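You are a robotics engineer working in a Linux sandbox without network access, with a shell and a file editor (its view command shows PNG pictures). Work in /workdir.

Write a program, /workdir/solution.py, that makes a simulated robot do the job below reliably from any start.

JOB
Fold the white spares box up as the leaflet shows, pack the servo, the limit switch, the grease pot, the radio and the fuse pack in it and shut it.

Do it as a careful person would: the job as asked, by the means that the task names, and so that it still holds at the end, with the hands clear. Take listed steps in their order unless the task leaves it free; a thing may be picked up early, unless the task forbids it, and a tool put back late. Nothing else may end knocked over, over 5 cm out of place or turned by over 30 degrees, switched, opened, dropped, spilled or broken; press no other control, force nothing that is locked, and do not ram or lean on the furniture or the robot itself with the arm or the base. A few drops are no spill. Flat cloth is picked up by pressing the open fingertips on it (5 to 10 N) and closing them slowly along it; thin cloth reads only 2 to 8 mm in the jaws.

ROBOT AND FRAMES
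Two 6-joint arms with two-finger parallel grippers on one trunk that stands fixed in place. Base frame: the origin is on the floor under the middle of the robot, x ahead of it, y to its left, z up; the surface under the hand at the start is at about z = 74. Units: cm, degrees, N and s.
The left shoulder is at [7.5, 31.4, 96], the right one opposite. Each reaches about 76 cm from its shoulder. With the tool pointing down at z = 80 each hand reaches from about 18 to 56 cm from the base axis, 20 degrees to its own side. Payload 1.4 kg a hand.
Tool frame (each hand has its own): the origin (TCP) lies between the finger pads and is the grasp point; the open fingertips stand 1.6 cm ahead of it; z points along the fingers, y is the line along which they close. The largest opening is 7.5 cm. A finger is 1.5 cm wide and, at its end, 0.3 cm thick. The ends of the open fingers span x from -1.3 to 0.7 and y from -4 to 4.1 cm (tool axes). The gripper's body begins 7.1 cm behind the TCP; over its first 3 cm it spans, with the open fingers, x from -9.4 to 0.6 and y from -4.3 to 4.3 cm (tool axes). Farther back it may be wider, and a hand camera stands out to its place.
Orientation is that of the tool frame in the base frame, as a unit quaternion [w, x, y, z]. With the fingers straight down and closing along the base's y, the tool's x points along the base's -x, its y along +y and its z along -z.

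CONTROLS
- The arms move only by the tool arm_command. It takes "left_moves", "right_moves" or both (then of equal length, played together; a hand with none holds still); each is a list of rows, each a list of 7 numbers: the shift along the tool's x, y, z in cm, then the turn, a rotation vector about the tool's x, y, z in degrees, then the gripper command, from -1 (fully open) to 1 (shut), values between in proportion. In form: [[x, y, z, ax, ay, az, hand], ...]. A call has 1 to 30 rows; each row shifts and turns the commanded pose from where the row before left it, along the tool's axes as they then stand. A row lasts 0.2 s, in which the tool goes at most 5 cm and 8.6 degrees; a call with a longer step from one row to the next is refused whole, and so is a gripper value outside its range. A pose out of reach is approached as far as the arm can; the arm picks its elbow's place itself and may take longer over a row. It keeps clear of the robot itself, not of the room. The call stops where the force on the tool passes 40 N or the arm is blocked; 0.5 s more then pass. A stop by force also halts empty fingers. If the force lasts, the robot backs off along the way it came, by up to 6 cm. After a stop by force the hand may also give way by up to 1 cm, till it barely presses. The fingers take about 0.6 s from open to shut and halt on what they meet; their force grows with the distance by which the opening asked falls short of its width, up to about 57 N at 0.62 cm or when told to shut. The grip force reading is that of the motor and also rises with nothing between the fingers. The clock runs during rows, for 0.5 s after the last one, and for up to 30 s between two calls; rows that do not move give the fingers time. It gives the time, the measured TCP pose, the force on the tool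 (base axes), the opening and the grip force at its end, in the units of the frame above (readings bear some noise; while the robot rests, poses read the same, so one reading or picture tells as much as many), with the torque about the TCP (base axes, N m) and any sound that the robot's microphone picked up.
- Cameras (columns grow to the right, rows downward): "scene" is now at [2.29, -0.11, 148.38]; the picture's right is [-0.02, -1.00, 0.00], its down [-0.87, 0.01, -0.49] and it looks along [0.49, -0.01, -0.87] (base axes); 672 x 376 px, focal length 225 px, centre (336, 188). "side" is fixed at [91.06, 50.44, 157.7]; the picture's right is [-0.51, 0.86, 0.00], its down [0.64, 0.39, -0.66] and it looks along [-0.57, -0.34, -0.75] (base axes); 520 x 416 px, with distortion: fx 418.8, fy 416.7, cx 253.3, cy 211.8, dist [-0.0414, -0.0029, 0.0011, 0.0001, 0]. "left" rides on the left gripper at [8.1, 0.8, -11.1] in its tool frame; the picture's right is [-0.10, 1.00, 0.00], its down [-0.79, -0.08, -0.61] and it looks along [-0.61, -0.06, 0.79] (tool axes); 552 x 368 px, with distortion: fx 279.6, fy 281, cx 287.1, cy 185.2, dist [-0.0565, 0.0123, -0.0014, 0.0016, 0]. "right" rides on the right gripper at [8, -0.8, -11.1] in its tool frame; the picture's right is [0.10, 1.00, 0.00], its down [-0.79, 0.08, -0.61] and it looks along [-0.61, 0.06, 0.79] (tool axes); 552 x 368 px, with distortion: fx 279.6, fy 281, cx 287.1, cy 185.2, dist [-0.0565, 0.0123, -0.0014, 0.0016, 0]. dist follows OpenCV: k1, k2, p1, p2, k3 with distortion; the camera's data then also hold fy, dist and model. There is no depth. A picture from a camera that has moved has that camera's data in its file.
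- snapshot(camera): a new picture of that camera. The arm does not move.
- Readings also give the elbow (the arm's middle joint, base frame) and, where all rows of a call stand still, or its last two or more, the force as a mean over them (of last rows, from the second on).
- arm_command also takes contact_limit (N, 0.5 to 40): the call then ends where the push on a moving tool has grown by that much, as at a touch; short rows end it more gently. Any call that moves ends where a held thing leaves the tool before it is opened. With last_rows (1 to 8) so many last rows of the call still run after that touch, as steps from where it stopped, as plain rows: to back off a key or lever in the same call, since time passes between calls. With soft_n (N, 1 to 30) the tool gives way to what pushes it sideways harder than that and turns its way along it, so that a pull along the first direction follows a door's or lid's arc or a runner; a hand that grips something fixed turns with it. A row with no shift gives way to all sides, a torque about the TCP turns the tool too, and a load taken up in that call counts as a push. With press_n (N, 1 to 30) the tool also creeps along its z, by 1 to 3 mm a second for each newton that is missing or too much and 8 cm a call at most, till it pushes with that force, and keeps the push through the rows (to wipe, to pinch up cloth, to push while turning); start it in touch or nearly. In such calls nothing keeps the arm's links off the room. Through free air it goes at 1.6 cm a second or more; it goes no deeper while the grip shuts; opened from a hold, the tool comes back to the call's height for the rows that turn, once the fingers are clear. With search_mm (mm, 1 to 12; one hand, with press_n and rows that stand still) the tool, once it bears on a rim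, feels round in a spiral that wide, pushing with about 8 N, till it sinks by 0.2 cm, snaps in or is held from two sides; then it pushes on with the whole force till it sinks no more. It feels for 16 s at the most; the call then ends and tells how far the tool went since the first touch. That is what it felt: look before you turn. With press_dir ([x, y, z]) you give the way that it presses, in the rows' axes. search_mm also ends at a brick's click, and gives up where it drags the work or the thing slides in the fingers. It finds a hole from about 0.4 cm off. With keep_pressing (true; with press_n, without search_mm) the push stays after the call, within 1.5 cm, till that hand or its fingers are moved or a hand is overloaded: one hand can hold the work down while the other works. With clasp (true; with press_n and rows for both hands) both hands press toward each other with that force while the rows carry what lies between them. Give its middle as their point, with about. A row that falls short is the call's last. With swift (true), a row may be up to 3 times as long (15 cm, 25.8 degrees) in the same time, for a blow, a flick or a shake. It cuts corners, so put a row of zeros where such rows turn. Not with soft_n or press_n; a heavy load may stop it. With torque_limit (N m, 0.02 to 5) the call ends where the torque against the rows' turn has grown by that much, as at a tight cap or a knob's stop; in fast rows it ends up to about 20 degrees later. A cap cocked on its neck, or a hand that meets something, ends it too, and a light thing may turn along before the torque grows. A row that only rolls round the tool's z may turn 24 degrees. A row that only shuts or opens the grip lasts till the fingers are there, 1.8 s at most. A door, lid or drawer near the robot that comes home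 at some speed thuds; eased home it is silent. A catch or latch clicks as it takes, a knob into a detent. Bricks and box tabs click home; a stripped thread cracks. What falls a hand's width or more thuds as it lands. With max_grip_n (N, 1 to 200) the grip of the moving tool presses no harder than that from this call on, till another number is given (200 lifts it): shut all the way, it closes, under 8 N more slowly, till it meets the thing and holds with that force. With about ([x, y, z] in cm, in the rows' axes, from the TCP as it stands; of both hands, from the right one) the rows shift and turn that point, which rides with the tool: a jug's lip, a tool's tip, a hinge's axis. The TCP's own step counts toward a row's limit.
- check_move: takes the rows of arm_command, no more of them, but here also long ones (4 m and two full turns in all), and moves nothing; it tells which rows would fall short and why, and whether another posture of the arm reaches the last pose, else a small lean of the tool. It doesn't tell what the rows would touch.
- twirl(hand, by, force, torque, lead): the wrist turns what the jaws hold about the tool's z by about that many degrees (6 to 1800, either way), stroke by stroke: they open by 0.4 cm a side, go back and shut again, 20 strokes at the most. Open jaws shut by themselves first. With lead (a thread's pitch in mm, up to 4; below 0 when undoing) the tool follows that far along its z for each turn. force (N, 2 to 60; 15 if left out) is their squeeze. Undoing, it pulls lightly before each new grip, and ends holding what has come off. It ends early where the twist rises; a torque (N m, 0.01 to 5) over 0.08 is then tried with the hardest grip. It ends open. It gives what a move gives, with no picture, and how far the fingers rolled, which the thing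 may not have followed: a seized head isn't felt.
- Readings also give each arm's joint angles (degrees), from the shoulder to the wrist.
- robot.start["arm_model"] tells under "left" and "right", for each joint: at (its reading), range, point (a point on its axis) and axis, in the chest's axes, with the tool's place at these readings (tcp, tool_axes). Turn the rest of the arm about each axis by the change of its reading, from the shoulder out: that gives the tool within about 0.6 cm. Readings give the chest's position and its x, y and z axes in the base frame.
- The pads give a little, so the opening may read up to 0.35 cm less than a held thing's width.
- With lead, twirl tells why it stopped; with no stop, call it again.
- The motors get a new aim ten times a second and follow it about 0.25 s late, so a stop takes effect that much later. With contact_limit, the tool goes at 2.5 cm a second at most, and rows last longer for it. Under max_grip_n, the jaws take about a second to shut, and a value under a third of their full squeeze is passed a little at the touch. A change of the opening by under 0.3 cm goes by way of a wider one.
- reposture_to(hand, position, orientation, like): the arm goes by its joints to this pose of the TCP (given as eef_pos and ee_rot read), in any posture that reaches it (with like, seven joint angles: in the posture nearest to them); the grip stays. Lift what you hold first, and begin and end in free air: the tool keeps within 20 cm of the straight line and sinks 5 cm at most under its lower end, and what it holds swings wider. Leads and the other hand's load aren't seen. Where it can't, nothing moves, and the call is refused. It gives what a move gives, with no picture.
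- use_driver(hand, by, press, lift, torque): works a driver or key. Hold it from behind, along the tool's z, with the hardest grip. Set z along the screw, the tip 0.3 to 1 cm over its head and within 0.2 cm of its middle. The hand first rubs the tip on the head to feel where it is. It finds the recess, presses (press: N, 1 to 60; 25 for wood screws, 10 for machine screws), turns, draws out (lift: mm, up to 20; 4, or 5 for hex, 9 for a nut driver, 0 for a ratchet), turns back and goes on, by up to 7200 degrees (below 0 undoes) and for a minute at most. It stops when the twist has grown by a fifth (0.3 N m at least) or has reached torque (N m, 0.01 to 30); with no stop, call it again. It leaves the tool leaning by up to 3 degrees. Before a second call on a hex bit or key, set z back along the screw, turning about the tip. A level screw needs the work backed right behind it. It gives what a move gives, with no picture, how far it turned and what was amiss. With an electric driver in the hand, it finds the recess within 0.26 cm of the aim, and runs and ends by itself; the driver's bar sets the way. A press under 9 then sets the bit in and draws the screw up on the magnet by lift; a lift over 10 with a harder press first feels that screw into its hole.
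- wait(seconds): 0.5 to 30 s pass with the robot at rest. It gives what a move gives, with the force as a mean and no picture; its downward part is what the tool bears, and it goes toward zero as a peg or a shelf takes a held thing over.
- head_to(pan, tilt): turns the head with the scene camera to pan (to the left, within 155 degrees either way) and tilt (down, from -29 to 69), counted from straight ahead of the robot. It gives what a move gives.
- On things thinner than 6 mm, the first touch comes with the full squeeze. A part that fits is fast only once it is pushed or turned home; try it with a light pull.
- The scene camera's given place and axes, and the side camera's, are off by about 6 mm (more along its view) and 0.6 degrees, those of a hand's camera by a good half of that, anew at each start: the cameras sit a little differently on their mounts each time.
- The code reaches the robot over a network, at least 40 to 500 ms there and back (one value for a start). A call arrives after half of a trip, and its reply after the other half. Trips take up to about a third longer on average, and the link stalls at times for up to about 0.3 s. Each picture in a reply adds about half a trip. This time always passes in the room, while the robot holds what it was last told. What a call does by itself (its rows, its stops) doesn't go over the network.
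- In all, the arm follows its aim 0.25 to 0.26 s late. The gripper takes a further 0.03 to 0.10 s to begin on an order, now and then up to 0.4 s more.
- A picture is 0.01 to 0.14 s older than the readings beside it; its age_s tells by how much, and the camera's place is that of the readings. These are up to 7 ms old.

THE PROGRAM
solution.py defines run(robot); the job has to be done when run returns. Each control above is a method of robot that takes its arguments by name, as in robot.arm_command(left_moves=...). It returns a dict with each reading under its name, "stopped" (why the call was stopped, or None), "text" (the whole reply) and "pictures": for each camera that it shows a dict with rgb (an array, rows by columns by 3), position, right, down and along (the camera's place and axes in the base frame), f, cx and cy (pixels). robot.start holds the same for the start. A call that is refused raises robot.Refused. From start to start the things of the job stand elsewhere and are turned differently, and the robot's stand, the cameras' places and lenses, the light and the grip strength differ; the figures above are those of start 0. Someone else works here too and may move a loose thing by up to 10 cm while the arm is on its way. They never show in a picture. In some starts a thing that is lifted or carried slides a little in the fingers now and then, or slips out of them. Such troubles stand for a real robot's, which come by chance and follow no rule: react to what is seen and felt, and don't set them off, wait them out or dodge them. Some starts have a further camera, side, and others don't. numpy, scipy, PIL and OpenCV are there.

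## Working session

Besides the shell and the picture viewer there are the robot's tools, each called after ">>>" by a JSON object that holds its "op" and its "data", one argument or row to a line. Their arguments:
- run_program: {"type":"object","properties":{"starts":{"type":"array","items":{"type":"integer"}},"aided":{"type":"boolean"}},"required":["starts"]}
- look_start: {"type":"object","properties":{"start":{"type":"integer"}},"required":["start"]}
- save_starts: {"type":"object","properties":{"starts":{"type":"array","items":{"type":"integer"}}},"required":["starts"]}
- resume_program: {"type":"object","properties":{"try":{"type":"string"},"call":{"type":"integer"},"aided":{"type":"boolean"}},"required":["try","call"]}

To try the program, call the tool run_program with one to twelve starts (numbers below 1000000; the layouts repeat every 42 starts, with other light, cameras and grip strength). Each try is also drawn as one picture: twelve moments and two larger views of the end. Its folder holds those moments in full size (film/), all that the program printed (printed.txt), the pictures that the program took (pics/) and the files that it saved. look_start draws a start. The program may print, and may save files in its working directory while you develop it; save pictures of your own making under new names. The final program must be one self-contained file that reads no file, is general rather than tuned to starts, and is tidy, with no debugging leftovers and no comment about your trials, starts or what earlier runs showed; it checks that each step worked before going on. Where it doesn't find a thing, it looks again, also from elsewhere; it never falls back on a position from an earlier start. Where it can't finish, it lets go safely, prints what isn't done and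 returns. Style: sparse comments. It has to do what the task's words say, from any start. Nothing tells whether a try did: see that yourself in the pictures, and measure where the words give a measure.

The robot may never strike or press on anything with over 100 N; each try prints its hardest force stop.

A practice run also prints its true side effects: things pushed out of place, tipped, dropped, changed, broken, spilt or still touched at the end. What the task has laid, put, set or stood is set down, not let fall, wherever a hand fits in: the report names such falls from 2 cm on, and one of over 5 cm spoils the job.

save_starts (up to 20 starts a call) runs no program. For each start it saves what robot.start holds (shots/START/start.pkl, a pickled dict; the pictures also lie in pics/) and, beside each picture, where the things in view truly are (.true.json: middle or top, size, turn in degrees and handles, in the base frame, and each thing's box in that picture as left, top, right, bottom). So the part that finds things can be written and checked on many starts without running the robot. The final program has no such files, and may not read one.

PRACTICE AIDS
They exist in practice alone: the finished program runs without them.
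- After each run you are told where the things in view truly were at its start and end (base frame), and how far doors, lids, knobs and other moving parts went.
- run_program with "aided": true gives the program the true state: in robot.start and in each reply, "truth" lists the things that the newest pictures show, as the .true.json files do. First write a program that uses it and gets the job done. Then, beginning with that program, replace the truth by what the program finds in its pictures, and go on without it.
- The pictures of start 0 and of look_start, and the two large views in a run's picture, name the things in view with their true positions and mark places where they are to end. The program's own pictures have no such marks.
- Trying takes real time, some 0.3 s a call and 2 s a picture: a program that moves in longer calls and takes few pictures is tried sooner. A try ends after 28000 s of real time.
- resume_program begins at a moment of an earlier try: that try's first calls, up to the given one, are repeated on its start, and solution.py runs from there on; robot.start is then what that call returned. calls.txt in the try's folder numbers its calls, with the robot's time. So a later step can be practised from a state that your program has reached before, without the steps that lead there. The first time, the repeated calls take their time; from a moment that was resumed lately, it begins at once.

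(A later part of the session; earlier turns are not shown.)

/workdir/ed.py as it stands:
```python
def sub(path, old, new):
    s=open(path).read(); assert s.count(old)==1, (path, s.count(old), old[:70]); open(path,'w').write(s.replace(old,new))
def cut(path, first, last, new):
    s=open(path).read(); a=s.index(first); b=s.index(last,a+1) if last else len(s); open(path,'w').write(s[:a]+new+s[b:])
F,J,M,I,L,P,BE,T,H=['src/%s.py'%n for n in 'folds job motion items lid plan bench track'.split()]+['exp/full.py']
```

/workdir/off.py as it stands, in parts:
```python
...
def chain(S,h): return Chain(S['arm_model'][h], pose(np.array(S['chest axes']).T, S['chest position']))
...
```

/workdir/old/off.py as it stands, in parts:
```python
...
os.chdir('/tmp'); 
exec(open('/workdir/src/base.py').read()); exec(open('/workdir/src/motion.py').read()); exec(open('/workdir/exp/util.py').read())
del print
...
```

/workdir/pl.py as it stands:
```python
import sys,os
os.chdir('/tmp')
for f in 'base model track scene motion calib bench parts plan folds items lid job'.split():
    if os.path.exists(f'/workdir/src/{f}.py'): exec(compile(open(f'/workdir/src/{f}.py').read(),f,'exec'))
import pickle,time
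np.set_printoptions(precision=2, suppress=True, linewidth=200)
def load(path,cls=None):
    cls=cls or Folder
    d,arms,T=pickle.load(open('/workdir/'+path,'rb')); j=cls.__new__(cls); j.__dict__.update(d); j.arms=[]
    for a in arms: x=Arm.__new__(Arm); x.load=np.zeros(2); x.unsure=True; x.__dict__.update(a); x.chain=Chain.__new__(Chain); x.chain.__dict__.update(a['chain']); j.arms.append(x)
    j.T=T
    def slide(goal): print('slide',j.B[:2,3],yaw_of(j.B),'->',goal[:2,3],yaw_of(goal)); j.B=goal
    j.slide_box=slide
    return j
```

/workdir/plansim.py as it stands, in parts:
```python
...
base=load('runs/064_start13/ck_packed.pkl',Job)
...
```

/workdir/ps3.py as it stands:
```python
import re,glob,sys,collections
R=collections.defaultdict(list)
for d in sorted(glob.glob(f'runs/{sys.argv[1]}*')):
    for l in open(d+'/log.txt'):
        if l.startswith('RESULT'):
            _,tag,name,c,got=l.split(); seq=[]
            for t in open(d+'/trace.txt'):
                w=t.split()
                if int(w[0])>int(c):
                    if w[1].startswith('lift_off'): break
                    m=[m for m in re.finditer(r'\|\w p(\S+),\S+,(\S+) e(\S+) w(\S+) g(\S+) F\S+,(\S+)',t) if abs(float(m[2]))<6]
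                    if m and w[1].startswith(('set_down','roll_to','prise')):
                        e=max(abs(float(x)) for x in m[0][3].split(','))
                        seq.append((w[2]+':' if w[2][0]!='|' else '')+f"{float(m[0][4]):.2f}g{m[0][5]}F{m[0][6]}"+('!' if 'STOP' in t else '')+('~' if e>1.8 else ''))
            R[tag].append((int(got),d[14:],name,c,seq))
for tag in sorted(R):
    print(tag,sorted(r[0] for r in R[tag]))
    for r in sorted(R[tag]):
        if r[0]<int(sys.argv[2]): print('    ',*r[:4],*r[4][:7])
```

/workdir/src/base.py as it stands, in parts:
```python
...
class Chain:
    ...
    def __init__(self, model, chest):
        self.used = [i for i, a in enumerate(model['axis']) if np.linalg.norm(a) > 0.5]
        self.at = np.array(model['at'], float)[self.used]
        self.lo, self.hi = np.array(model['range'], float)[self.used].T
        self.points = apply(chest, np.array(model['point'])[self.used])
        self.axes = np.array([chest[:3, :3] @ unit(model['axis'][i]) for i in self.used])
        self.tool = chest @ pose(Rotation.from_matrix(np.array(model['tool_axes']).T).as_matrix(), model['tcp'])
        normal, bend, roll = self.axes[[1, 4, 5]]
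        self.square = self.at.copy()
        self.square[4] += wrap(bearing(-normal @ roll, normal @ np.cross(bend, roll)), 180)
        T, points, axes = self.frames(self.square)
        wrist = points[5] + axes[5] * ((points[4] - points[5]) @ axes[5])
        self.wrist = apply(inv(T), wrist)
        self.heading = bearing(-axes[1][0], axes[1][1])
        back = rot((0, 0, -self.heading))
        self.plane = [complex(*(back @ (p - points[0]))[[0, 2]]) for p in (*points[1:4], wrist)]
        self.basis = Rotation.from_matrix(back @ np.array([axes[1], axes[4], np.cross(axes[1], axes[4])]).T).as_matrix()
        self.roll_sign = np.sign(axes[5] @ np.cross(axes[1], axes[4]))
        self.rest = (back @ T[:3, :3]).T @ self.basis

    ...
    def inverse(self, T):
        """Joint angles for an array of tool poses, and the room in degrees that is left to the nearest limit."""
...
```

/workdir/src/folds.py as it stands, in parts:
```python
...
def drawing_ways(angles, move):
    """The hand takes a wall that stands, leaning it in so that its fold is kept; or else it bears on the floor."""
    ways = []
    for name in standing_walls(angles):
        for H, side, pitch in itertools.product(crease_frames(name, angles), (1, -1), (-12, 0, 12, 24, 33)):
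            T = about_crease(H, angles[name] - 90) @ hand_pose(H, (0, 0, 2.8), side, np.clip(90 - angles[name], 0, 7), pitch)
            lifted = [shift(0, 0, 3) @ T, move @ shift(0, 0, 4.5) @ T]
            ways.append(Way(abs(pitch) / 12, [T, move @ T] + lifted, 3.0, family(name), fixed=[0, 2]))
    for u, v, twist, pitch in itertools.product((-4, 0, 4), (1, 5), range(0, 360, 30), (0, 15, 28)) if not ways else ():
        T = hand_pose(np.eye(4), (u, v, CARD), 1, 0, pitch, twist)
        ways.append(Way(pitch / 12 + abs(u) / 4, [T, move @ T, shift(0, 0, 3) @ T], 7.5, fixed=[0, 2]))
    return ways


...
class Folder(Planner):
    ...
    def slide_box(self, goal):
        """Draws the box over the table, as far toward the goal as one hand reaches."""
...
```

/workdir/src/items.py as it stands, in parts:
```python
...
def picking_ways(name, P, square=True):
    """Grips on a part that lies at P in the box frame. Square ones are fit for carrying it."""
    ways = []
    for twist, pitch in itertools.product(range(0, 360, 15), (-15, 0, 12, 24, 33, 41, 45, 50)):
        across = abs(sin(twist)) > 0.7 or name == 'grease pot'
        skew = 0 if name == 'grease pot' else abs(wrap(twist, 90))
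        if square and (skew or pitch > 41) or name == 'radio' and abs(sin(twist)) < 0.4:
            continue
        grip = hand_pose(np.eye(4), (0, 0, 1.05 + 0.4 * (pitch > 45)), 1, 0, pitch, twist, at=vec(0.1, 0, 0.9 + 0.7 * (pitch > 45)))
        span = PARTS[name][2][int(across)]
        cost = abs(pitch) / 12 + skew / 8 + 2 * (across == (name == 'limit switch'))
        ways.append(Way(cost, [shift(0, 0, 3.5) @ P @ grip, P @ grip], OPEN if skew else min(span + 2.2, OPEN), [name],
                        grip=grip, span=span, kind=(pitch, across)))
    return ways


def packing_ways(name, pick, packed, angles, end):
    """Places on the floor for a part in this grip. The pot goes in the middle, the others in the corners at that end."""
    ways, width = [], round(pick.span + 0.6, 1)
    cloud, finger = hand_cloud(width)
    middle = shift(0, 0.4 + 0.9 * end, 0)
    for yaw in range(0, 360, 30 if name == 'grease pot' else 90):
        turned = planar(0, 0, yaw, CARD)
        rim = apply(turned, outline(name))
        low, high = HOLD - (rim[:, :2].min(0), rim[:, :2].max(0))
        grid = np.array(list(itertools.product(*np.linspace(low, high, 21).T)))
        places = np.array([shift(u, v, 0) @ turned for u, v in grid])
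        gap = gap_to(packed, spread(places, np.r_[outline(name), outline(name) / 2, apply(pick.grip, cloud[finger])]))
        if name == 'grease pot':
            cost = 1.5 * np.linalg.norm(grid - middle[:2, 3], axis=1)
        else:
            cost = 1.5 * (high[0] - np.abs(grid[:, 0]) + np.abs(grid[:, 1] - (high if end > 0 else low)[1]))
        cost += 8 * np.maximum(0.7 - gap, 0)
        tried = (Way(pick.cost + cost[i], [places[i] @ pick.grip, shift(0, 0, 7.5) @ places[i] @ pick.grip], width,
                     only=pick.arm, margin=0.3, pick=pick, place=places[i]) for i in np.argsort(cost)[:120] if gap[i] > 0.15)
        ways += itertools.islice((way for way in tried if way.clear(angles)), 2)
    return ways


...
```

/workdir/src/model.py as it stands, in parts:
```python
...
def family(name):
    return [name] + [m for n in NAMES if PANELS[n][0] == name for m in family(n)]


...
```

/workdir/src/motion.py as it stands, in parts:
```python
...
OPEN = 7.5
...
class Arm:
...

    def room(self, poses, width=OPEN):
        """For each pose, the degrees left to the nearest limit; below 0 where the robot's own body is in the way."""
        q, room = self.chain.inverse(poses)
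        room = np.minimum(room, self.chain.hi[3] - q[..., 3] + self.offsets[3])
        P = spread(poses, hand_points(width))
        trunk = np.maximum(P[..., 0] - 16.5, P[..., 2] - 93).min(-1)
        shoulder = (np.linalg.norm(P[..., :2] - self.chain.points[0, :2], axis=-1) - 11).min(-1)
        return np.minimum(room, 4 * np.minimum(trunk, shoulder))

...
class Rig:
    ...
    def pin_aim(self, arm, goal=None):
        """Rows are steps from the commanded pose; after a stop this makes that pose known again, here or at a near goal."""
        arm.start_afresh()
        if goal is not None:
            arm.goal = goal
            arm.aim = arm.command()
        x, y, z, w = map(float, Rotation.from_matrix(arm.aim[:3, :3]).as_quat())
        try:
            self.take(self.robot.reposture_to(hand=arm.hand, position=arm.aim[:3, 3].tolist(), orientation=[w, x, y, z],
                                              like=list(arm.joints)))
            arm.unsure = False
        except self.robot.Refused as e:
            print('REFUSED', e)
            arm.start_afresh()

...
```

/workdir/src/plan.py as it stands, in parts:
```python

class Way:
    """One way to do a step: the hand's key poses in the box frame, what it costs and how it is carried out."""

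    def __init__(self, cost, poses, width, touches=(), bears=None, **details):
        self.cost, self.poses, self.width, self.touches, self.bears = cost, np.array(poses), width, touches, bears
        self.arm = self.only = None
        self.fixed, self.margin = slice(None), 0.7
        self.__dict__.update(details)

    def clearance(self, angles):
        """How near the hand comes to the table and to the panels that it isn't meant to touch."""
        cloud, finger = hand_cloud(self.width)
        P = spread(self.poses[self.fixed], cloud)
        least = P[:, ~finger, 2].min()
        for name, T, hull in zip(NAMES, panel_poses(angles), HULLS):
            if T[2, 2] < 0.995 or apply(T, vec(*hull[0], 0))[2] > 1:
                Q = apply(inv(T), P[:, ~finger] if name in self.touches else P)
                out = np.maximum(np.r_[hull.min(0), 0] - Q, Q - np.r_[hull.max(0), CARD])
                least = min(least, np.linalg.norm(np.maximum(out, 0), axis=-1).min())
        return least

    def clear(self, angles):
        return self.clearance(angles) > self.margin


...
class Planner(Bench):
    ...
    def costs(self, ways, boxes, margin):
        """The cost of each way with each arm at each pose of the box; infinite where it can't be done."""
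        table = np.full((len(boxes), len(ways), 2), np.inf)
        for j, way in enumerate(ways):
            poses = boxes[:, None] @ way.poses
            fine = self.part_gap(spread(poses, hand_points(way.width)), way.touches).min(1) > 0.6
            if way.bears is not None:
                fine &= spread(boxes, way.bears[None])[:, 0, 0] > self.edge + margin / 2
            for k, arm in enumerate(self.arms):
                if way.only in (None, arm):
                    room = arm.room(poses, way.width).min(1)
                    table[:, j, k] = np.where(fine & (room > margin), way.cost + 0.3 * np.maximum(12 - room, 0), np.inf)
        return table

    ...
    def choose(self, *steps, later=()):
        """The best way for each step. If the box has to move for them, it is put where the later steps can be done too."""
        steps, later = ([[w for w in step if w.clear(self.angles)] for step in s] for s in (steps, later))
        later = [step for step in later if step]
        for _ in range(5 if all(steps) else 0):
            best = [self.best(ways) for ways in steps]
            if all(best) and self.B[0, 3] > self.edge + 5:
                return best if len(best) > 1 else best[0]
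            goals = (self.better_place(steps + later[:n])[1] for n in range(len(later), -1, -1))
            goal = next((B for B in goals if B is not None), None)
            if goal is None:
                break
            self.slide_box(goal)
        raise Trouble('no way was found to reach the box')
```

```bash
cd /workdir; cat src/model.py src/track.py
```

```text
CARD = 0.28
WALL = 4.92
SIDES = {'+': 1, '-': -1}


def both(points):
    return points + [(-u, v) for u, v in points[::-1]]


def blank_panels():
    """For each panel of the flat blank: its parent, the middle of its crease, the way outward and its outline.

    The box frame lies on the table under the middle of the floor, with v toward the lid and u across.
    """
    panels = {
        'floor': (None, (0, 0), (0, 1), both([(8.65, -9.15), (8.65, 9.15)])),
        'front': ('floor', (0, -9.15), (0, -1), both([(8.65, -9.15), (8.65, -14.07)])),
        'roll': ('front', (0, -14.07), (0, -1), both([(8.3, -14.07), (8.3, -14.75)])),
        'inner': ('roll', (0, -14.75), (0, -1),
                  both([(8.3, -14.75), (8.3, -19.3), (6.5, -19.3), (6.3, -19.6), (3.1, -19.6), (2.9, -19.3)])),
        'back': ('floor', (0, 9.15), (0, 1), both([(8.65, 9.15), (8.65, 14.04)])),
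        'lid': ('back', (0, 14.04), (0, 1), both([(8.2, 14.04), (8.2, 31.35)])),
        'flap': ('lid', (0, 31.35), (0, 1), both([(7.8, 31.35), (6.7, 35.4)]))}
    for c, s in SIDES.items():
        for name, parent, crease, out, outline in (
                ('side', 'floor', (8.65, 0), (1, 0), [(8.65, -8.8), (13.57, -8.8), (13.57, 8.8), (8.65, 8.8)]),
                ('front ear', 'side' + c, (11.1, -8.8), (0, -1),
                 [(8.9, -8.8), (13.3, -8.8), (13.3, -12.8), (12.3, -14.7), (8.9, -14.7)]),
                ('back ear', 'side' + c, (11.1, 8.8), (0, 1),
                 [(8.9, 8.8), (13.3, 8.8), (13.3, 12.5), (12.3, 14.4), (8.9, 14.4)]),
                ('wing', 'lid', (8.2, 23), (1, 0),
                 [(8.2, 14.65), (9.4, 15.15), (10.6, 16.3), (11.6, 17.7), (12.4, 19.2), (12.4, 29.2), (8.2, 30.65)])):
            panels[name + c] = (parent, (s * crease[0], crease[1]), (s * out[0], out[1]),
                                [(s * u, v) for u, v in outline])
    return panels


PANELS = blank_panels()
NAMES = list(PANELS)
HINGES = [name for name in NAMES if name not in ('floor', 'inner')]
SLOTS = [[(s * 2.85, -8.62), (s * 6.55, -8.62), (s * 6.55, -8.17), (s * 2.85, -8.17)] for s in (1, -1)]


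def panel_poses(angles):
    """Where each panel's flat coordinates lie in the box frame. The roll-over's two creases share its angle."""
    poses = {'floor': np.eye(4)}
    for name in NAMES[1:]:
        parent, crease, (a, b), _ = PANELS[name]
        angle = angles.get('roll', 0) / 2 if name in ('roll', 'inner') else angles.get(name, 0)
        poses[name] = poses[parent] @ turn_about(vec(*crease, CARD / 2), vec(b, -a, 0) * angle)
    return np.array([poses[n] for n in NAMES])


def family(name):
    return [name] + [m for n in NAMES if PANELS[n][0] == name for m in family(n)]


def rim_points(step=0.45):
    """Points along all outlines: panel, place, way outward and the panel beyond (-1 at a cut edge)."""
    outlines = [np.array(PANELS[n][3], np.float32) for n in NAMES]
    found = []
    for i, outline, hole in [(i, o, False) for i, o in enumerate(outlines)] + [(0, np.float32(s), True) for s in SLOTS]:
        for a, b in zip(outline, np.roll(outline, -1, 0)):
            length = np.linalg.norm(b - a)
            if length < 0.8:
                continue
            out = vec(b[1] - a[1], a[0] - b[0]) / length
            if (cv2.pointPolygonTest(outline, tuple(map(float, (a + b) / 2 + 0.05 * out)), False) > 0) != hole:
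                out = -out
            n = max(1, int(length / step))
            for s in (np.arange(n) + 0.5) / n:
                p = a + s * (b - a)
                beyond = [j for j, o in enumerate(outlines)
                          if j != i and cv2.pointPolygonTest(o, tuple(map(float, p + 0.05 * out)), False) > 0]
                found.append((i, (*p, CARD / 2), (*out, 0), beyond[0] if beyond else -1))
    return [np.array(column) for column in zip(*found)]


RIM_PANEL, RIM_PLACE, RIM_OUT, RIM_BEYOND = rim_points()
HULLS = [cv2.convexHull(np.array(PANELS[n][3], np.float32), clockwise=False)[:, 0].astype(float) for n in NAMES]


def footprint(angles):
    """Points along the outlines of all panels, in the box frame."""
    T = panel_poses(angles)[RIM_PANEL[::3]]
    return np.einsum('nij,nj->ni', T[:, :3, :3], RIM_PLACE[::3]) + T[:, :3, 3]


def hidden(points, owner, eye, poses):
    """Which points of the box frame some panel hides from the eye."""
    result = np.zeros(len(points), bool)
    for i, (T, hull) in enumerate(zip(poses, HULLS)):
        P, E = apply(inv(T), points), apply(inv(T), eye)
        a, b = P[:, 2] - CARD / 2, E[2] - CARD / 2
        crosses = (a * b < 0) & (owner != i)
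        if crosses.any():
            X = P[crosses, :2] + (E[:2] - P[crosses, :2]) * (a / (a - b + 1e-12))[crosses, None]
            along = np.roll(hull, -1, 0) - hull
            along /= np.linalg.norm(along, axis=1)[:, None]
            D = X[:, None] - hull
            result[crosses] |= (along[:, 0] * D[..., 1] - along[:, 1] * D[..., 0] > -0.15).all(1)
    return result


def hinge_frame(name, angles=None):
    """A frame on a panel's crease, fixed to its parent: x is the way outward when flat, z the parent's inner side."""
    parent, crease, (a, b), _ = PANELS[name]
    return panel_poses(angles or {})[NAMES.index(parent)] @ planar(*crease, bearing(b, a)) @ shift(0.34 * (name == 'roll'), 0, 0)


def panel_length(name):
    _, crease, out, outline = PANELS[name]
    return 4.89 if name == 'roll' else float(((np.array(outline) - crease) @ out).max())


class View:
    """A picture, prepared for laying the box's outline on it. doubt is that of its pose, in degrees and cm."""

    def __init__(self, picture, doubt):
        self.picture, self.doubt = picture, doubt
        rgb = picture.rgb.astype(np.float32)
        grey = 0.5 * rgb.min(2) + 0.5 * rgb.mean(2)
        self.grey = cv2.GaussianBlur(grey, (0, 0), 0.7) / max(np.percentile(grey, 98), 60)
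        dark = cv2.morphologyEx((self.grey < 0.36).astype(np.uint8), cv2.MORPH_OPEN, np.ones((9, 9)))
        self.covered = cv2.dilate(dark, np.ones((5, 5))).astype(np.float32)
        for ball in picture.balls:
            depth = apply(inv(picture.T), ball[:3])[2]
            if depth > 12:
                centre = np.clip(picture.project(ball[:3]), -2000, 2000).astype(int)
                cv2.circle(self.covered, tuple(map(int, centre)), int(picture.K[0, 0] * ball[3] / depth), 1.0, -1)

    def features(self, C, angles, among=None):
        return Features(self, C, angles, among)


class Features:
    """The rim points that should show from the camera pose C (box frame), and how they lie in the picture."""

    def __init__(self, view, C, angles, among):
        self.view, picture = view, view.picture
        poses = panel_poses(angles)
        eye = C[:3, 3]
        height = np.einsum('ni,ni->n', eye - poses[:, :3, 3], poses[:, :3, 2]) - CARD / 2
        face = np.sign(height)
        T = poses[RIM_PANEL]
        sight = eye - np.einsum('nij,nj->ni', T[:, :3, :3], RIM_PLACE) - T[:, :3, 3]
        far = np.linalg.norm(sight, axis=1)
        out = np.einsum('nij,nj->ni', T[:, :3, :3], RIM_OUT)
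        grazed = np.abs(height[RIM_PANEL]) < 0.1 * far
        shaded = face[RIM_PANEL] * T[:, 2, 2] < 0.6
        flute = (grazed | shaded) & (RIM_BEYOND < 0) & ((out * sight).sum(1) > 0.4 * far)
        place = RIM_PLACE + np.outer(face[RIM_PANEL] * ~flute, (0, 0, CARD / 2))
        X = np.einsum('nij,nj->ni', T[:, :3, :3], place) + T[:, :3, 3]
        fold = np.einsum('ni,ni->n', T[:, :3, 2], poses[RIM_BEYOND][:, :3, 2])
        edge = (RIM_BEYOND < 0) | (face[RIM_PANEL] != face[RIM_BEYOND]) & (fold < 0.8)
        line = ~edge & (fold > 0.97) & (RIM_BEYOND > RIM_PANEL) & (face[RIM_PANEL] > 0)
        keep = ((edge | line) & ~grazed | flute) & (apply(inv(C), X)[:, 2] > 0.45 * far)
        if among is not None:
            keep &= np.isin(RIM_PANEL, [NAMES.index(n) for n in among])
        uv = picture.project(X, C)
        h, w = view.grey.shape
        k = np.flatnonzero(keep & (uv > 3).all(1) & (uv < (w - 4, h - 4)).all(1))
        k = k[~hidden(X[k], RIM_PANEL[k], eye, poses)]
        self.panel, self.place, self.X, self.uv, self.line = RIM_PANEL[k], place[k], X[k], uv[k], line[k]
        self.flute, self.shaded, self.scale = flute[k], shaded[k], picture.K[0, 0] / far[k]
        t = picture.project(self.X + 0.05 * np.cross(out[k], T[k, :3, 2]), C) - self.uv
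        n = np.c_[-t[:, 1], t[:, 0]] / (np.linalg.norm(t, axis=1)[:, None] + 1e-9)
        self.normal = n * np.where(((picture.project(self.X + 0.05 * out[k], C) - self.uv) * n).sum(1) < 0, -1, 1)[:, None]

    def response(self, offsets):
        """How much each point looks like its edge or crease, at offsets along the normal; nan where covered."""
        if len(self.uv) == 0:
            return np.zeros((0, len(offsets)))

        def sample(image, Q, outside):
            return cv2.remap(image, Q.astype(np.float32), None, cv2.INTER_LINEAR, borderValue=outside)

        Q = self.uv[:, None] + offsets[None, :, None] * self.normal[:, None]
        step = np.select([self.line, self.flute], [np.clip(0.35 * self.scale, 1.5, 6), 0.14 * self.scale + 1.2], 1.3)
        inner, middle, outer = (sample(self.view.grey, Q + s * (self.normal * step[:, None])[:, None], np.nan) for s in (-1, 0, 1))
        e = np.select([self.line[:, None], self.flute[:, None], self.shaded[:, None]],
                      [3 * (np.minimum(inner, outer) - middle), 0.8 * (inner + outer - 2 * middle), np.abs(inner - outer)],
                      inner - outer)
        bright = np.where((self.flute | self.shaded)[:, None], np.maximum(inner, outer), inner) > 0.42
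        return np.where(sample(self.view.covered, Q, 1.0) > 0, np.nan, np.where(bright, e, 0))

    def evidence(self, slack=2.0):
        e = self.response(np.linspace(-slack, slack, 5))
        return float((np.clip(e[~np.isnan(e).any(1)].max(1) / 0.12, 0, 1) - 0.35).sum()) if len(e) else 0.0

    def match(self, reach):
        """Keeps the points that have an edge within reach pixels, and notes where it is."""
        offsets = np.arange(-reach, reach + 0.1, 0.5)
        e = self.response(offsets)
        seen = ~np.isnan(e[:, len(offsets) // 2])
        self.expected = np.bincount(self.panel[seen & ~self.line], minlength=len(NAMES))
        e = np.nan_to_num(e)
        j = (np.minimum(e, 0.4) * (1 - 0.5 * np.abs(offsets) / reach)).argmax(1)
        for _ in range(3):
            j = np.clip(j, 1, len(offsets) - 2)
            around = np.take_along_axis(e, j[:, None] + np.arange(-1, 2), 1)
            middle, j = j, j + around.argmax(1) - 1
        bend = np.minimum(around[:, 0] + around[:, 2] - 2 * around[:, 1], -1e-6)
        offset = offsets[middle] + 0.5 * np.clip((around[:, 0] - around[:, 2]) / (2 * bend), -1, 1)
        ok = seen & (around[:, 1] > 0.05) & (j == middle)
        self.goal = (self.uv + offset[:, None] * self.normal)[ok]
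        self.weight = (np.clip(around[:, 1] / 0.2, 0.3, 1) * np.where(self.line, 0.5, 1))[ok]
        self.panel, self.place, self.normal, self.line = self.panel[ok], self.place[ok], self.normal[ok], self.line[ok]
        return self

    def misses(self, C, poses):
        T = poses[self.panel]
        X = np.einsum('nij,nj->ni', T[:, :3, :3], self.place) + T[:, :3, 3]
        return ((self.view.picture.project(X, C) - self.goal) * self.normal).sum(1)


class Fit:
    """The box laid on some views: its pose B, its hinge angles, and how well they agree.

    doubts gives, for the hinges that may change, by how many degrees; slide the same in cm for the box.
    """

    def __init__(self, views, B, angles, doubts=None, slide=2.0, reaches=(8, 5, 3, 3), among=None):
        self.views, free = views, list(doubts or {})
        sigma = np.r_[0.3, 0.3, 3 * slide, slide, slide, 0.05, [doubts[n] for n in free],
                      np.repeat([d for v in views for d in v.doubt], 3)]

        def state(x):
            cameras = [v.picture.T @ nudge(e) for v, e in zip(views, x[6 + len(free):].reshape(-1, 6))]
            return B @ nudge(x), {**angles, **{n: angles[n] + d for n, d in zip(free, x[6:])}}, cameras

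        def misses(x):
            B1, angles1, cameras = state(x)
            poses = panel_poses(angles1)
            return np.concatenate([f.misses(inv(B1) @ C, poses) for f, C in zip(found, cameras)] + [2 * x / sigma])

        x = np.zeros(len(sigma))
        for reach in reaches:
            B1, angles1, cameras = state(x)
            found = [v.features(inv(B1) @ C, angles1, among).match(reach) for v, C in zip(views, cameras)]
            weight = np.concatenate([f.weight for f in found])
            n = len(weight)
            r = r0 = misses(x)
            J = np.array([(misses(x + 0.01 * d) - r0) / 0.01 for d in np.eye(len(x))]).T
            for width in np.geomspace(reach, max(0.25 * reach, 0.8), 5):
                w = np.r_[weight / (1 + (r[:n] / width) ** 2) ** 2, np.ones(len(x))]
                H = J.T @ (J * w[:, None])
                step = -np.linalg.solve(H, J.T @ (w * r0))
                r = r0 + J @ step
            x = x + step
        self.B, self.angles, self.cameras = state(x)
        self.covariance = 4 * np.linalg.inv(H)
        self.spread = dict(zip(free, np.sqrt(np.diag(self.covariance))[6:]))
        good = (np.abs(r[:n]) < 1.3) & ~np.concatenate([f.line for f in found])
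        self.good = np.bincount(np.concatenate([f.panel for f in found])[good], minlength=len(NAMES))
        self.expected = sum(f.expected for f in found)
        self.merit = self.good.sum() - 0.35 * self.expected.sum()

    def share(self, names=NAMES, least=30):
        k = [NAMES.index(n) for n in names]
        return self.good[k].sum() / max(self.expected[k].sum(), least)

    def worth(self, changed):
        """The merit, with what the moved panels leave unexplained counted more heavily."""
        k = [NAMES.index(n) for n in NAMES if any(n in family(name) for name in changed)]
        return self.merit - 0.6 * (self.expected - self.good)[k].sum()


def best_offsets(views, B, angles, moves, steps, among=None, count=3):
    """Tries every sum of three small moves of the box, each times its steps; returns the best poses."""
    grid = np.stack(np.meshgrid(*steps, indexing='ij'), -1)
    total = np.zeros(grid.shape[:3])
    for view in views:
        f = view.features(inv(B) @ view.picture.T, angles, among)
        if len(f.uv) < 8:
            continue
        J = np.array([((view.picture.project(apply(m(0.1) @ B, f.X)) - f.uv) * f.normal).sum(1) / 0.1 for m in moves])
        reach = int(min(np.abs(J).T.dot([np.abs(s).max() for s in steps]).max(), 120)) + 2
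        e = np.nan_to_num(f.response(np.arange(-reach, reach + 1.0)))
        e = ndimage.maximum_filter1d(np.clip(e / 0.2, 0, 1), 5, axis=1) * np.where(f.line, 0.3, 1)[:, None]
        for i, layer in enumerate(grid):
            at = np.clip(np.rint(layer @ J).astype(int) + reach, 0, 2 * reach)
            total[i] += e[np.arange(len(e)), at].sum(-1)
    peaks = sorted(map(tuple, np.argwhere(total == ndimage.maximum_filter(total, 5))), key=lambda p: -total[p])
    return [moves[0](grid[p][0]) @ moves[1](grid[p][1]) @ moves[2](grid[p][2]) @ B for p in peaks[:count]]


def slid_poses(views, B, angles, cm, degrees, among):
    moves = [lambda d: shift(d, 0, 0), lambda d: shift(0, d, 0), lambda d: turn_about(B[:3, 3], (0, 0, d))]
    steps = np.linspace(-cm, cm, 21)
    return best_offsets(views, B, angles, moves, [steps, steps, np.linspace(-degrees, degrees, 15)], among)


def likely_angles(views, B, angles, ranges, count=4):
    """The sets of angles that the views bear out best, within the ranges of a hinge or of two in a row."""
    among = family(next(iter(ranges)))
    steps = [np.arange(low, high + 1, 2.0 if len(ranges) == 1 else 5.0) for low, high in ranges.values()]
    tried = [{**angles, **dict(zip(ranges, values))} for values in itertools.product(*steps)]
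    merit = [sum(v.features(inv(B) @ v.picture.T, a, among).evidence(1 + len(ranges)) for v in views) for a in tried]
    merit = ndimage.gaussian_filter(np.reshape(merit, [len(s) for s in steps]), 0.7 / len(ranges))
    peaks = np.flatnonzero(merit == ndimage.maximum_filter(merit, 3))
    return [tried[i] for i in peaks[np.argsort(-merit.ravel()[peaks])][:count]]
```

```bash
cd /workdir; nproc; cp -r src old/src_2010; (export OMP_NUM_THREADS=1; ./b2 exp/full.py; seq 0 41 | xargs -P $(nproc) -n 3 python3 plansim.py > /tmp/ps_before.txt 2>&1); sort -n /tmp/ps_before.txt | cut -c1-220 | grep -c TROUBLE; sort -n /tmp/ps_before.txt | grep TROUBLE | cut -c1-200; grep -o '>' /tmp/ps_before.txt | wc -l
```

```text
2
Still running in the background as job /tmp/bash_jobs.1000/75c7211f929e (pid 7492).
```

```bash
cd /workdir; cat /tmp/bash_jobs.1000/75c7211f929e/rc 2>/dev/null; ps aux | grep plansim | head -5; sort -n /tmp/ps_before.txt | cut -c1-220
```

```text
0
agent     7643  0.0  0.0   4320  2644 ?        S    20:55   0:00 grep plansim
0 B(38,10,18) e22 s+l s-l be+l fe-r >(40,10,12) be-l >(36,7,6) fe+r rlr lift >(34,4,-6) tuck w+l w-l fpl hoist raise 9s
1 B(42,4,-12) e22 s+l s-l be-l be+l fe+r >(44,1,0) fe-r rlr lift >(40,-2,-12) tuck w+l w-l fpl hoist raise 8s
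2 B(51,4,2) e32 s-l >(47,1,-10) s+r be-l >(43,-2,-16) fe+r >(45,-2,-4) fe-r >(41,1,-16) be+l rlr lift tuck w+l w-l >(43,-8,2) fpl hoist raise 31s
3 B(43,-4,-15) e28 s+r s-r be-l fe+r >(43,-4,-3) fe-r >(39,-0,3) be+l rlr lift >(37,-4,-3) tuck w+l w-l fpl hoist raise 20s
4 B(46,12,-12) e32 s-l >(44,12,-18) s+l be-l be+l >(52,9,12) fe-r >(42,9,-18) fe+r rll >(42,9,12) lift >(40,6,-18) tuck w+l w-l fpl hoist >(42,3,0) raise 28s
5 B(39,-7,-17) e22 s+r s-r be-l fe+r >(39,-7,-5) fe-r >(37,-7,7) be+l rlr lift tuck w+l w-l fpl hoist raise 16s
6 B(48,-5,1) e32 s-r >(46,-5,-5) s+r be-l fe-r fe+r >(42,1,7) be+l rlr lift >(42,-2,-17) tuck w-l >(42,-2,1) w+l fpl hoist raise 17s
7 B(46,3,23) e28 s+l s-l be+l be-r fe-r >(42,0,11) fe+r rlr lift >(38,-3,-7) tuck w+l w-l fpl hoist raise 13s
8 B(38,-1,8) e23 s+r s-l be+l be-r fe-r fe+r rlr lift >(36,-4,2) tuck w+l w-l fpl hoist raise 8s
9 B(49,7,33) e32 s+l s-l be+l be-r fe-r >(41,4,9) fe+r rlr lift >(41,1,-21) tuck w+l >(41,1,-15) w-l >(41,1,-3) fpl hoist raise 17s
10 B(43,5,14) e28 s+l s-l be+l be-r fe-r >(41,5,14) fe+r rlr lift >(39,-1,-10) tuck w+l w-l fpl hoist raise 13s
11 B(51,6,16) e38 s+l >(49,6,16) s-l be-r fe-r >(49,6,22) be+l TROUBLE no way was found to reach the box 14s
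12 B(49,-12,-6) e27 s+r s-r be-r fe-r fe+r >(43,-15,30) be+r rlr lift >(37,-18,12) tuck w+l fpl >(39,-18,6) w-l >(37,-15,6) hoist raise 24s
13 B(42,2,18) e22 s+l s-l be+l be-r fe-r >(40,2,12) fe+r rlr lift >(36,-2,0) tuck w+l w-l fpl hoist raise 9s
14 B(44,0,29) e28 s+l s-l be-r fe-r >(44,0,23) be+l >(40,0,17) fe+r rlr lift >(38,-6,-7) tuck w+l w-l fpl hoist raise 15s
15 B(53,6,12) e32 s-l >(51,6,18) s+l fe-r >(51,3,18) be-r >(47,6,18) be+l >(41,3,0) fe+r >(39,-0,-12) rlr lift tuck w+l w-l fpl hoist raise 46s
16 B(46,-14,-5) e28 s+r s-r be-r fe-r fe+r >(44,-16,19) be+r rlr lift >(38,-20,7) tuck w+l w-l fpl >(38,-16,7) hoist raise 19s
17 B(36,8,25) e22 s+l s-l be+l fe-r >(34,5,13) fe+r >(36,5,1) be-l rlr lift >(36,2,-5) tuck w+l w-l fpl hoist raise 13s
18 B(50,0,2) e26 s-r >(46,0,8) s+l be-r fe-r >(44,0,14) be+l >(42,0,8) fe+r rlr lift >(38,-3,-4) tuck w+l w-l fpl hoist raise 18s
19 B(47,10,-1) e28 s+l s-l be-l be+l >(47,6,11) fe-r >(37,6,-7) fe+r >(39,6,5) rlr lift >(39,4,-13) tuck w+l w-l fpl hoist >(39,4,-1) raise 28s
20 B(42,-7,32) e28 s+l s-r be-r fe-r >(40,-7,26) fe+r >(38,-1,20) be+l rlr lift >(36,-13,14) tuck w+l >(40,-13,8) w-l fpl hoist raise 15s
21 B(41,3,9) e22 s+l s-l be+l be-r fe-r fe+r rlr lift >(37,-0,-3) tuck w+l w-l fpl hoist raise 8s
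22 B(38,5,-4) e22 s+l s-l be-l be+l fe+r >(42,5,8) fe-r rlr lift >(36,2,-4) tuck w+l w-l fpl hoist raise 11s
23 B(46,2,17) e28 s+l s-l be+l be-r fe-r >(42,-1,5) fe+r rlr lift >(38,-4,-7) tuck w+l w-l fpl hoist raise 12s
24 B(46,6,-25) e26 s+r s-r be-l >(44,6,-25) fe+r >(42,9,-19) be+l >(44,3,5) fe-r rlr lift >(38,0,-13) tuck w+l w-l fpl hoist raise 40s
25 B(36,10,-14) e21 s+l s-l be-l be+l fe+r >(44,4,4) fe-r rlr lift >(38,-2,-8) tuck w+l w-l fpl hoist raise 12s
26 B(43,-4,-7) e23 s+r s-r be-l fe-r fe+r >(41,2,-7) be+l rlr lift >(39,2,-13) tuck w+l w-l fpl hoist >(39,-1,-7) raise 11s
27 B(46,5,-11) e32 s+r s-l be-l >(44,2,-17) fe+r >(42,5,-11) be+l >(42,2,1) fe-r rlr lift >(42,-4,-17) tuck w-l >(42,-4,1) w+l fpl hoist raise 22s
28 B(40,-4,-10) e28 s+r s-r be-l fe+r >(40,-4,-4) fe-r >(38,-1,2) be+l rlr lift >(36,-1,-4) tuck w+l w-l fpl hoist raise 18s
29 B(41,9,15) e22 s+l s-l be-l be+l fe-r >(37,6,9) fe+r rlr lift >(35,3,-3) tuck w+l w-l fpl hoist raise 10s
30 B(33,10,13) e19 s+l s-l be+l fe-r fe+r >(37,6,7) be-l rlr lift >(35,4,-5) tuck w+l w-l fpl hoist raise 12s
31 B(47,15,36) e33 s+l s-l be+l fe-r >(47,18,24) be-l >(41,9,-18) fe+r rll >(43,6,6) lift >(41,6,-24) tuck w+l w-l >(41,6,0) fpl hoist raise 33s
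32 B(43,2,-26) e28 s+r s-r be-l fe+r >(41,5,-20) be+l >(45,2,4) fe-r rlr lift >(39,-1,-14) tuck w+l w-l fpl hoist >(39,-1,-8) raise 23s
33 B(50,19,-179) e32 s+l >(46,19,-167) s-l be+l fe-l fe+l >(42,22,-179) be-l rll lift >(40,22,-173) tuck w+r w-r fpr >(40,13,-179) hoist raise 20s
34 B(49,-8,11) e38 s-r >(47,1,11) s+l be-r fe-r >(45,1,17) be+l >(45,-2,5) fe+r rlr lift TROUBLE no way was found to reach the box 16s
35 B(45,12,-17) e27 s-l >(43,12,-11) s+l be-l be+l >(39,12,-23) fe+r >(43,12,19) fe-r rll >(41,9,25) lift >(37,3,-11) tuck w+l w-l fpl hoist raise 25s
36 B(42,-5,11) e24 s+r s-r be+l be-r fe-r fe+r rlr lift >(36,-8,5) tuck w+l w-l fpl hoist raise 8s
37 B(44,0,-19) e28 s+r s-r be-l fe+r >(40,3,-19) be+l >(40,0,5) fe-r rlr lift >(38,-3,-7) tuck w+l w-l fpl hoist raise 21s
38 B(38,-2,-4) e23 s+r s-l be-l be+l fe-r fe+r rlr lift tuck w+l w-l fpl hoist raise 8s
39 B(46,4,-20) e32 s+r s-r be-l fe+r >(44,8,-14) be+l >(48,4,10) fe-r rlr lift >(42,2,-20) tuck w+l >(42,2,-14) w-l >(42,2,-2) fpl hoist raise 23s
40 B(46,3,-15) e28 s+r s-r be-l >(44,-0,-15) fe+r >(40,3,-15) be+l >(40,-0,3) fe-r rlr lift >(38,-0,-9) tuck w+l w-l fpl hoist raise 25s
41 B(36,4,10) e22 s+l s-l be+l be-r fe-r fe+r rlr lift >(34,1,-2) tuck w+l w-l fpl hoist raise 8s
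```

```bash
cd /workdir; cat > /tmp/e.py <<'EOF'
import os; os.chdir('/workdir')
import sys; sys.path.insert(0,'.')
from ed import *
sub('src/base.py',"""        self.basis = Rotation""","""        self.straight = self.square[2] - np.angle((self.plane[1] - self.plane[0]) / (self.plane[2] - self.plane[1]), deg=True)
        self.basis = Rotation""")
sub(M,'''    def room(self, poses, width=OPEN):
        """For each pose, the degrees left to the nearest limit; below 0 where the robot's own body is in the way."""
        q, room = self.chain.inverse(poses)
        room = np.minimum(room, self.chain.hi[3] - q[..., 3] + self.offsets[3])
''','''    def room(self, poses, width=OPEN, bend=0):
        """For each pose, the degrees left to a joint's limit or the elbow's least bend; below 0 where the trunk is in the way."""
        q, room = self.chain.inverse(poses)
        q = q - self.offsets
        room = np.minimum(room, np.minimum(self.chain.hi[3] - q[..., 3], q[..., 2] - self.chain.straight - bend))
''')
sub(P,"self.fixed, self.margin = slice(None), 0.7","self.fixed, self.margin, self.bend = slice(None), 0.7, BENT")
sub(P,"room = arm.room(poses, way.width).min(1)","room = arm.room(poses, way.width, way.bend).min(1)")
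sub(P,"\n\nclass Way:","\n\nBENT = 33  # an arm whose elbow is straighter than this presses and holds its height poorly\n\n\nclass Way:")
sub(P,"""        for _ in range(5 if all(steps) else 0):""","""        for _ in range(7 if all(steps) else 0):""")
sub(P,"""            if goal is None:
                break
            self.slide_box(goal)
""","""            if goal is not None:
                self.slide_box(goal)
            elif any(way.bend for way in itertools.chain(*steps)):
                for way in itertools.chain(*steps):
                    way.bend = 0
            else:
                break
""")
sub(I,"grip=grip, span=span, kind=(pitch, across))","bend=0, grip=grip, span=span, kind=(pitch, across))")
sub(I,"only=pick.arm, margin=0.3, pick=pick","only=pick.arm, margin=0.3, bend=0, pick=pick")
sub(F,"3.0, family(name), fixed=[0, 2]))","3.0, family(name), fixed=[0, 2], bend=20))")
EOF
python3 /tmp/e.py; ./b2 exp/full.py; cat pl.py; export OMP_NUM_THREADS=1
sed -i "s/^base=load(\(.*\))$/base=load(\1)\nfor a in base.arms: c=a.chain; c.straight=c.square[2]-np.angle((c.plane[1]-c.plane[0])\/(c.plane[2]-c.plane[1]),deg=True)/" plansim.py
(timeout 170 python3 plansim.py 39 2 13 33 > /tmp/a1 2>&1 &  timeout 170 python3 plansim.py 4 9 12 14 > /tmp/a2 2>&1; wait); cat /tmp/a1 /tmp/a2; cat exp/pr.py | head -0; python3 ps3.py 077 0
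```

```text
import sys,os
os.chdir('/tmp')
for f in 'base model track scene motion calib bench parts plan folds items lid job'.split():
    if os.path.exists(f'/workdir/src/{f}.py'): exec(compile(open(f'/workdir/src/{f}.py').read(),f,'exec'))
import pickle,time
np.set_printoptions(precision=2, suppress=True, linewidth=200)
def load(path,cls=None):
    cls=cls or Folder
    d,arms,T=pickle.load(open('/workdir/'+path,'rb')); j=cls.__new__(cls); j.__dict__.update(d); j.arms=[]
    for a in arms: x=Arm.__new__(Arm); x.load=np.zeros(2); x.unsure=True; x.__dict__.update(a); x.chain=Chain.__new__(Chain); x.chain.__dict__.update(a['chain']); j.arms.append(x)
    j.T=T
    def slide(goal): print('slide',j.B[:2,3],yaw_of(j.B),'->',goal[:2,3],yaw_of(goal)); j.B=goal
    j.slide_box=slide
    return j
39 B(46,4,-20) e32 s+r s-r be-l >(42,8,-14) be+l >(42,4,-14) fe+r >(44,8,16) fe-r rlr lift >(42,4,-20) tuck w-l >(42,4,-2) w+l fpl hoist raise 33s
2 B(51,4,2) e32 s-l >(45,1,-10) s+r be-l >(43,-2,-10) fe+r >(45,-2,-4) fe-r >(43,-2,14) be+l rlr lift >(41,-8,-10) tuck w+l w-l fpl hoist raise 49s
13 B(42,2,18) e22 s+l s-l be+l be-r fe-r >(40,-2,12) fe+r rlr lift >(36,-4,0) tuck w+l w-l fpl hoist raise 12s
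33 B(50,19,-179) e32 s+l >(46,19,-167) s-l be+l fe-l fe+l >(42,25,-179) be-l rll lift >(40,22,-173) tuck w+r w-r >(40,19,-173) fpr >(40,13,-179) hoist raise 23s
4 B(46,12,-12) e32 s-l >(42,12,-12) s+l be-l be+l >(50,9,12) fe-r >(40,9,-18) fe+r rll >(40,9,12) lift >(40,6,-18) tuck w+l w-l fpl hoist >(42,3,0) raise 33s
9 B(49,7,33) e32 s+l s-l be+l be-r fe-r >(39,4,15) fe+r rlr lift >(41,-2,-15) tuck w-l >(41,-2,3) w+l fpl hoist raise 19s
12 B(49,-12,-6) e27 s-r >(45,-12,-6) s+r be-r fe-r fe+r >(41,-18,24) be+r rlr lift >(37,-18,12) tuck w+l fpl >(39,-18,6) w-l >(37,-15,6) hoist raise 29s
14 B(44,0,29) e28 s+l s-l be-r fe-r >(44,0,23) be+l >(38,0,17) fe+r rlr lift >(36,-3,-1) tuck w+l w-l fpl hoist raise 17s
B [0, 3, 5, 6, 6, 8, 9, 12, 13, 15, 16, 19, 20, 23]
C [0, 1, 4, 6, 8, 9, 9, 13, 14, 15, 15, 15, 16, 19, 20]
D [0, 0, 0, 0, 3, 5, 11, 12, 13, 15, 16, 18, 18, 20, 21]
E [-1, 0, 0, 9, 12, 15, 16, 16, 18, 18, 18, 19, 20, 23]
     -1 4 wing+ 45 6.17g0F9 4.77g0F28
```

```bash
cd /workdir; ./sm 076 14 | sed -E 's/^([^:]*:).*\|5\|/\1/' | cut -c1-900; grep -n "fuse" runs/076_start14/log.txt | cut -c1-210 | tail -8; ./tr 076_start14 706 735 b | cut -c1-170; tail -25 runs/076_start33/trace.txt | head -8 | cut -c1-170
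```

```text
start14: [613]grasp servoR (0, np.True_) m1.32 m1.52 [635]grasp limit switchR (0, False) m1.26→(sh0.69)→(sh0.69) m1.34 [655]grasp grease potR (24, np.True_) m1.06 m1.12 [675]grasp radioL (0, np.True_) m1.34→(sh0.68)→(sh0.68) m1.29 [696]grasp fuse packL (24, False) m1.35→(sh0.64)→(sh0.67) m1.21 [718]grasp fuse packR (12, np.True_) m1.38 MOVED 725 servo [32.1, -8.9, 75.3] [30.9, -6.5, 75.3] MOVED 725 box [37.1, -5.2, 74.1] [36.1, -2.9, 74.1] MOVED 726 servo [30.9, -6.5, 75.3] [23.1, -8.7, 75.3] MOVED 726 limit switch [39.1, -9.2, 75.2] [31.1, -11.6, 75.2] MOVED 726 grease pot [37.3, -2.6, 75.5] [29.6, -4.9, 75.5] MOVED 726 radio [35.1, 3.2, 75.3] [27.5, 0.9, 75.3] MOVED 726 box [36.1, -2.9, 74.1] [28.4, -5.2, 74.1] m1.41 |6| >(33.9,-7.6,-11) [743]seat [754]hoist→11,0 [771]seat [781]raise_back !797reach !799reach !801reach STOP a hand did not get where it was sent !806reach !811reach !814re
3:edge 27.0 {'servo': (array([ 44.44, -26.47]), 'true [44.3, -27.5, 75.0] yaw'), 'limit switch': (array([ 37.54, -25.87]), 'true [37.2, -26.2, 74.9] yaw'), 'grease pot': (array([ 59.44, -22.87]), 'true [59.6, -
92:[696] grasp fuse pack left (24, False)
93:[698] close left fuse pack merit 1.35 (53.2,29.7,176) exp (53.1,28.7,0) true [54.1, 27.8, 75.1] yaw 177.0 tilt 0 box(16.0,33.2)
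96:[718] close left fuse pack merit 1.21 (43.4,-0.6,88) exp (42.3,-0.2,88) true [43.6, -1.1, 75.4] yaw -94.0 tilt 0 box(6.4,3.8)
97:[718] grasp fuse pack right (12, np.True_)
98:[721] close right fuse pack merit 1.38 (43.1,-0.2,88) exp (43.4,-0.6,88) true [43.6, -1.1, 75.4] yaw -94.0 tilt 0 box(6.4,3.8)
106:[729] close right fuse pack merit 1.41 (35.2,-3.2,76) exp (35.6,-3.0,88) true [35.8, -4.1, 75.4] yaw -108.0 tilt 0 box(-1.2,0.6)
708 lower_i l p4.9,4.8,6.79 e-0.4,0.1,0.3 w5.30 g26 F-1,1,2 
709 settle l p5.2,4.7,6.39 e-0.0,-0.0,-0.1 w5.30 g27 F-7,5,1 
710 lower_i l p5.3,4.7,3.52 e0.0,0.0,-0.0 w5.30 g26 F-0,-1,3 
711 lower_i l p5.3,4.6,1.94 e0.0,-0.1,0.0 w5.30 g26 F-0,-1,2 
712 lower_i l p5.3,4.6,0.87 e0.1,-0.1,0.3 w5.30 g27 F-4,1,8 
713 stow l p5.3,4.6,0.55 e0.1,-0.1,-0.1 w6.31 g0 F-1,0,3 
714 stow l p5.6,4.4,7.08 e0.4,-0.3,-0.5 w6.31 g0 F0,0,-4 
715 stow l p5.6,4.5,7.28 e0.3,-0.2,-0.3 w7.51 g0 F-3,2,-3 
719 travel l p-13.8,52.5,23.04 e0.1,0.3,0.0 w7.51 g0 F6,3,2 
720 travel l p-13.8,52.5,23.04 e0.0,0.2,0.0 w7.51 g0 F2,1,0 r p5.9,4.3,4.50 e-0.3,-0.1,0.3 w7.47 g0 F-1,-1,2 
722 grasp r p5.8,4.6,3.25 e-0.2,-0.2,0.4 w7.47 g0 F-1,-1,3 
723 settle r p6.0,4.7,2.80 e-0.0,0.0,-0.1 w7.47 g0 F-7,-7,2 
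724 grasp r p6.0,4.7,0.69 e0.0,0.0,-0.0 w7.47 g0 F-1,-1,3 
725 grasp l p-13.8,52.5,23.07 e0.0,0.2,0.1 w7.51 g0 F2,1,-1 r p6.1,4.8,0.54 e0.1,0.1,-0.2 w3.79 g29 F4,3,2 
726 draw_ne r p-1.5,1.7,0.59 e-0.1,0.0,-0.1 w3.80 g29 F4,3,3 
727 let_go r p-1.5,1.7,0.61 e-0.0,-0.0,-0.1 w5.78 g0 F1,-0,1 
728 let_go r p-1.2,2.1,3.64 e0.2,0.4,-0.6 w5.78 g0 F1,1,-3 
732 travel l p-13.8,52.4,23.09 e0.0,0.2,0.1 w7.51 g0 F1,1,-0 r p-10.2,-43.7,22.97 e0.3,0.0,-0.0 w7.46 g0 F3,-2,1 
734 travel l p-17.7,49.8,23.10 e-0.0,0.2,0.1 w7.51 g0 F1,1,-1 r p8.5,-6.1,5.95 e-0.2,-0.1,0.2 w2.98 g0 F-1,0,2 
735 approac r p8.4,-6.1,3.04 e-0.3,-0.1,0.2 w2.98 g0 F-1,-0,2 
926 press<tuck_flap        87,88,92,87,94?,98? |l p-0.1,-6.5,5.01 e-0.1,0.0,-0.0 w0.03 g40 F5,3,2 
927 tuck_flap<h            87,88,93,87,94?,98? |l p-0.1,-6.6,4.95 e-0.1,-0.0,-0.1 w0.03 g40 F4,1,3 |r p-0.3,6.3,4.45 e-0.3,0.0,-0.2 w6.56 g0 F2,2,1 
928 tuck_flap<h            87,88,93,87,94?,98? |r p-0.4,8.6,9.80 e-0.4,-0.2,-0.8 w6.56 g0 F-6,-6,-2 
929 lift_off<tuck_flap     87,88,93,87,94?,98? |l p-0.5,-6.5,11.32 e-0.5,0.1,-0.2 w0.03 g40 F-1,-0,-3 |r p-0.2,8.8,9.81 e-0.2,-0.0,-0.8 w6.56 g0 F-5,-6,-0 
930 tuck_flap<h            87,88,93,87,94,98? |l p-0.6,-13.1,13.92 e-0.6,0.5,0.4 w0.03 g40 F8,4,-0 
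931 travel<park            87,88,93,87,94?,98? |l p5.9,-12.8,21.00 e-15.4,19.1,-2.0 w0.03 g40 F-7,-2,-0 |r p0.9,10.0,21.17 e-7.1,-53.3,-1.8 w6.56 g0 F-1,-2,-1 
932 pin_aim<travel         87,88,93,87,94?,98? |l p5.9,-12.8,20.96 e0.0,0.0,-0.0 w0.03 g40 F-2,0,1 |r p1.3,10.4,21.14 e0.4,0.4,-0.0 w6.56 g0 F-1,-0,-3 
933 pin_aim<travel         87,88,93,87,94?,98? |r p1.3,10.4,21.11 e-0.0,-0.0,-0.0 w6.56 g0 F-1,-1,0 
```

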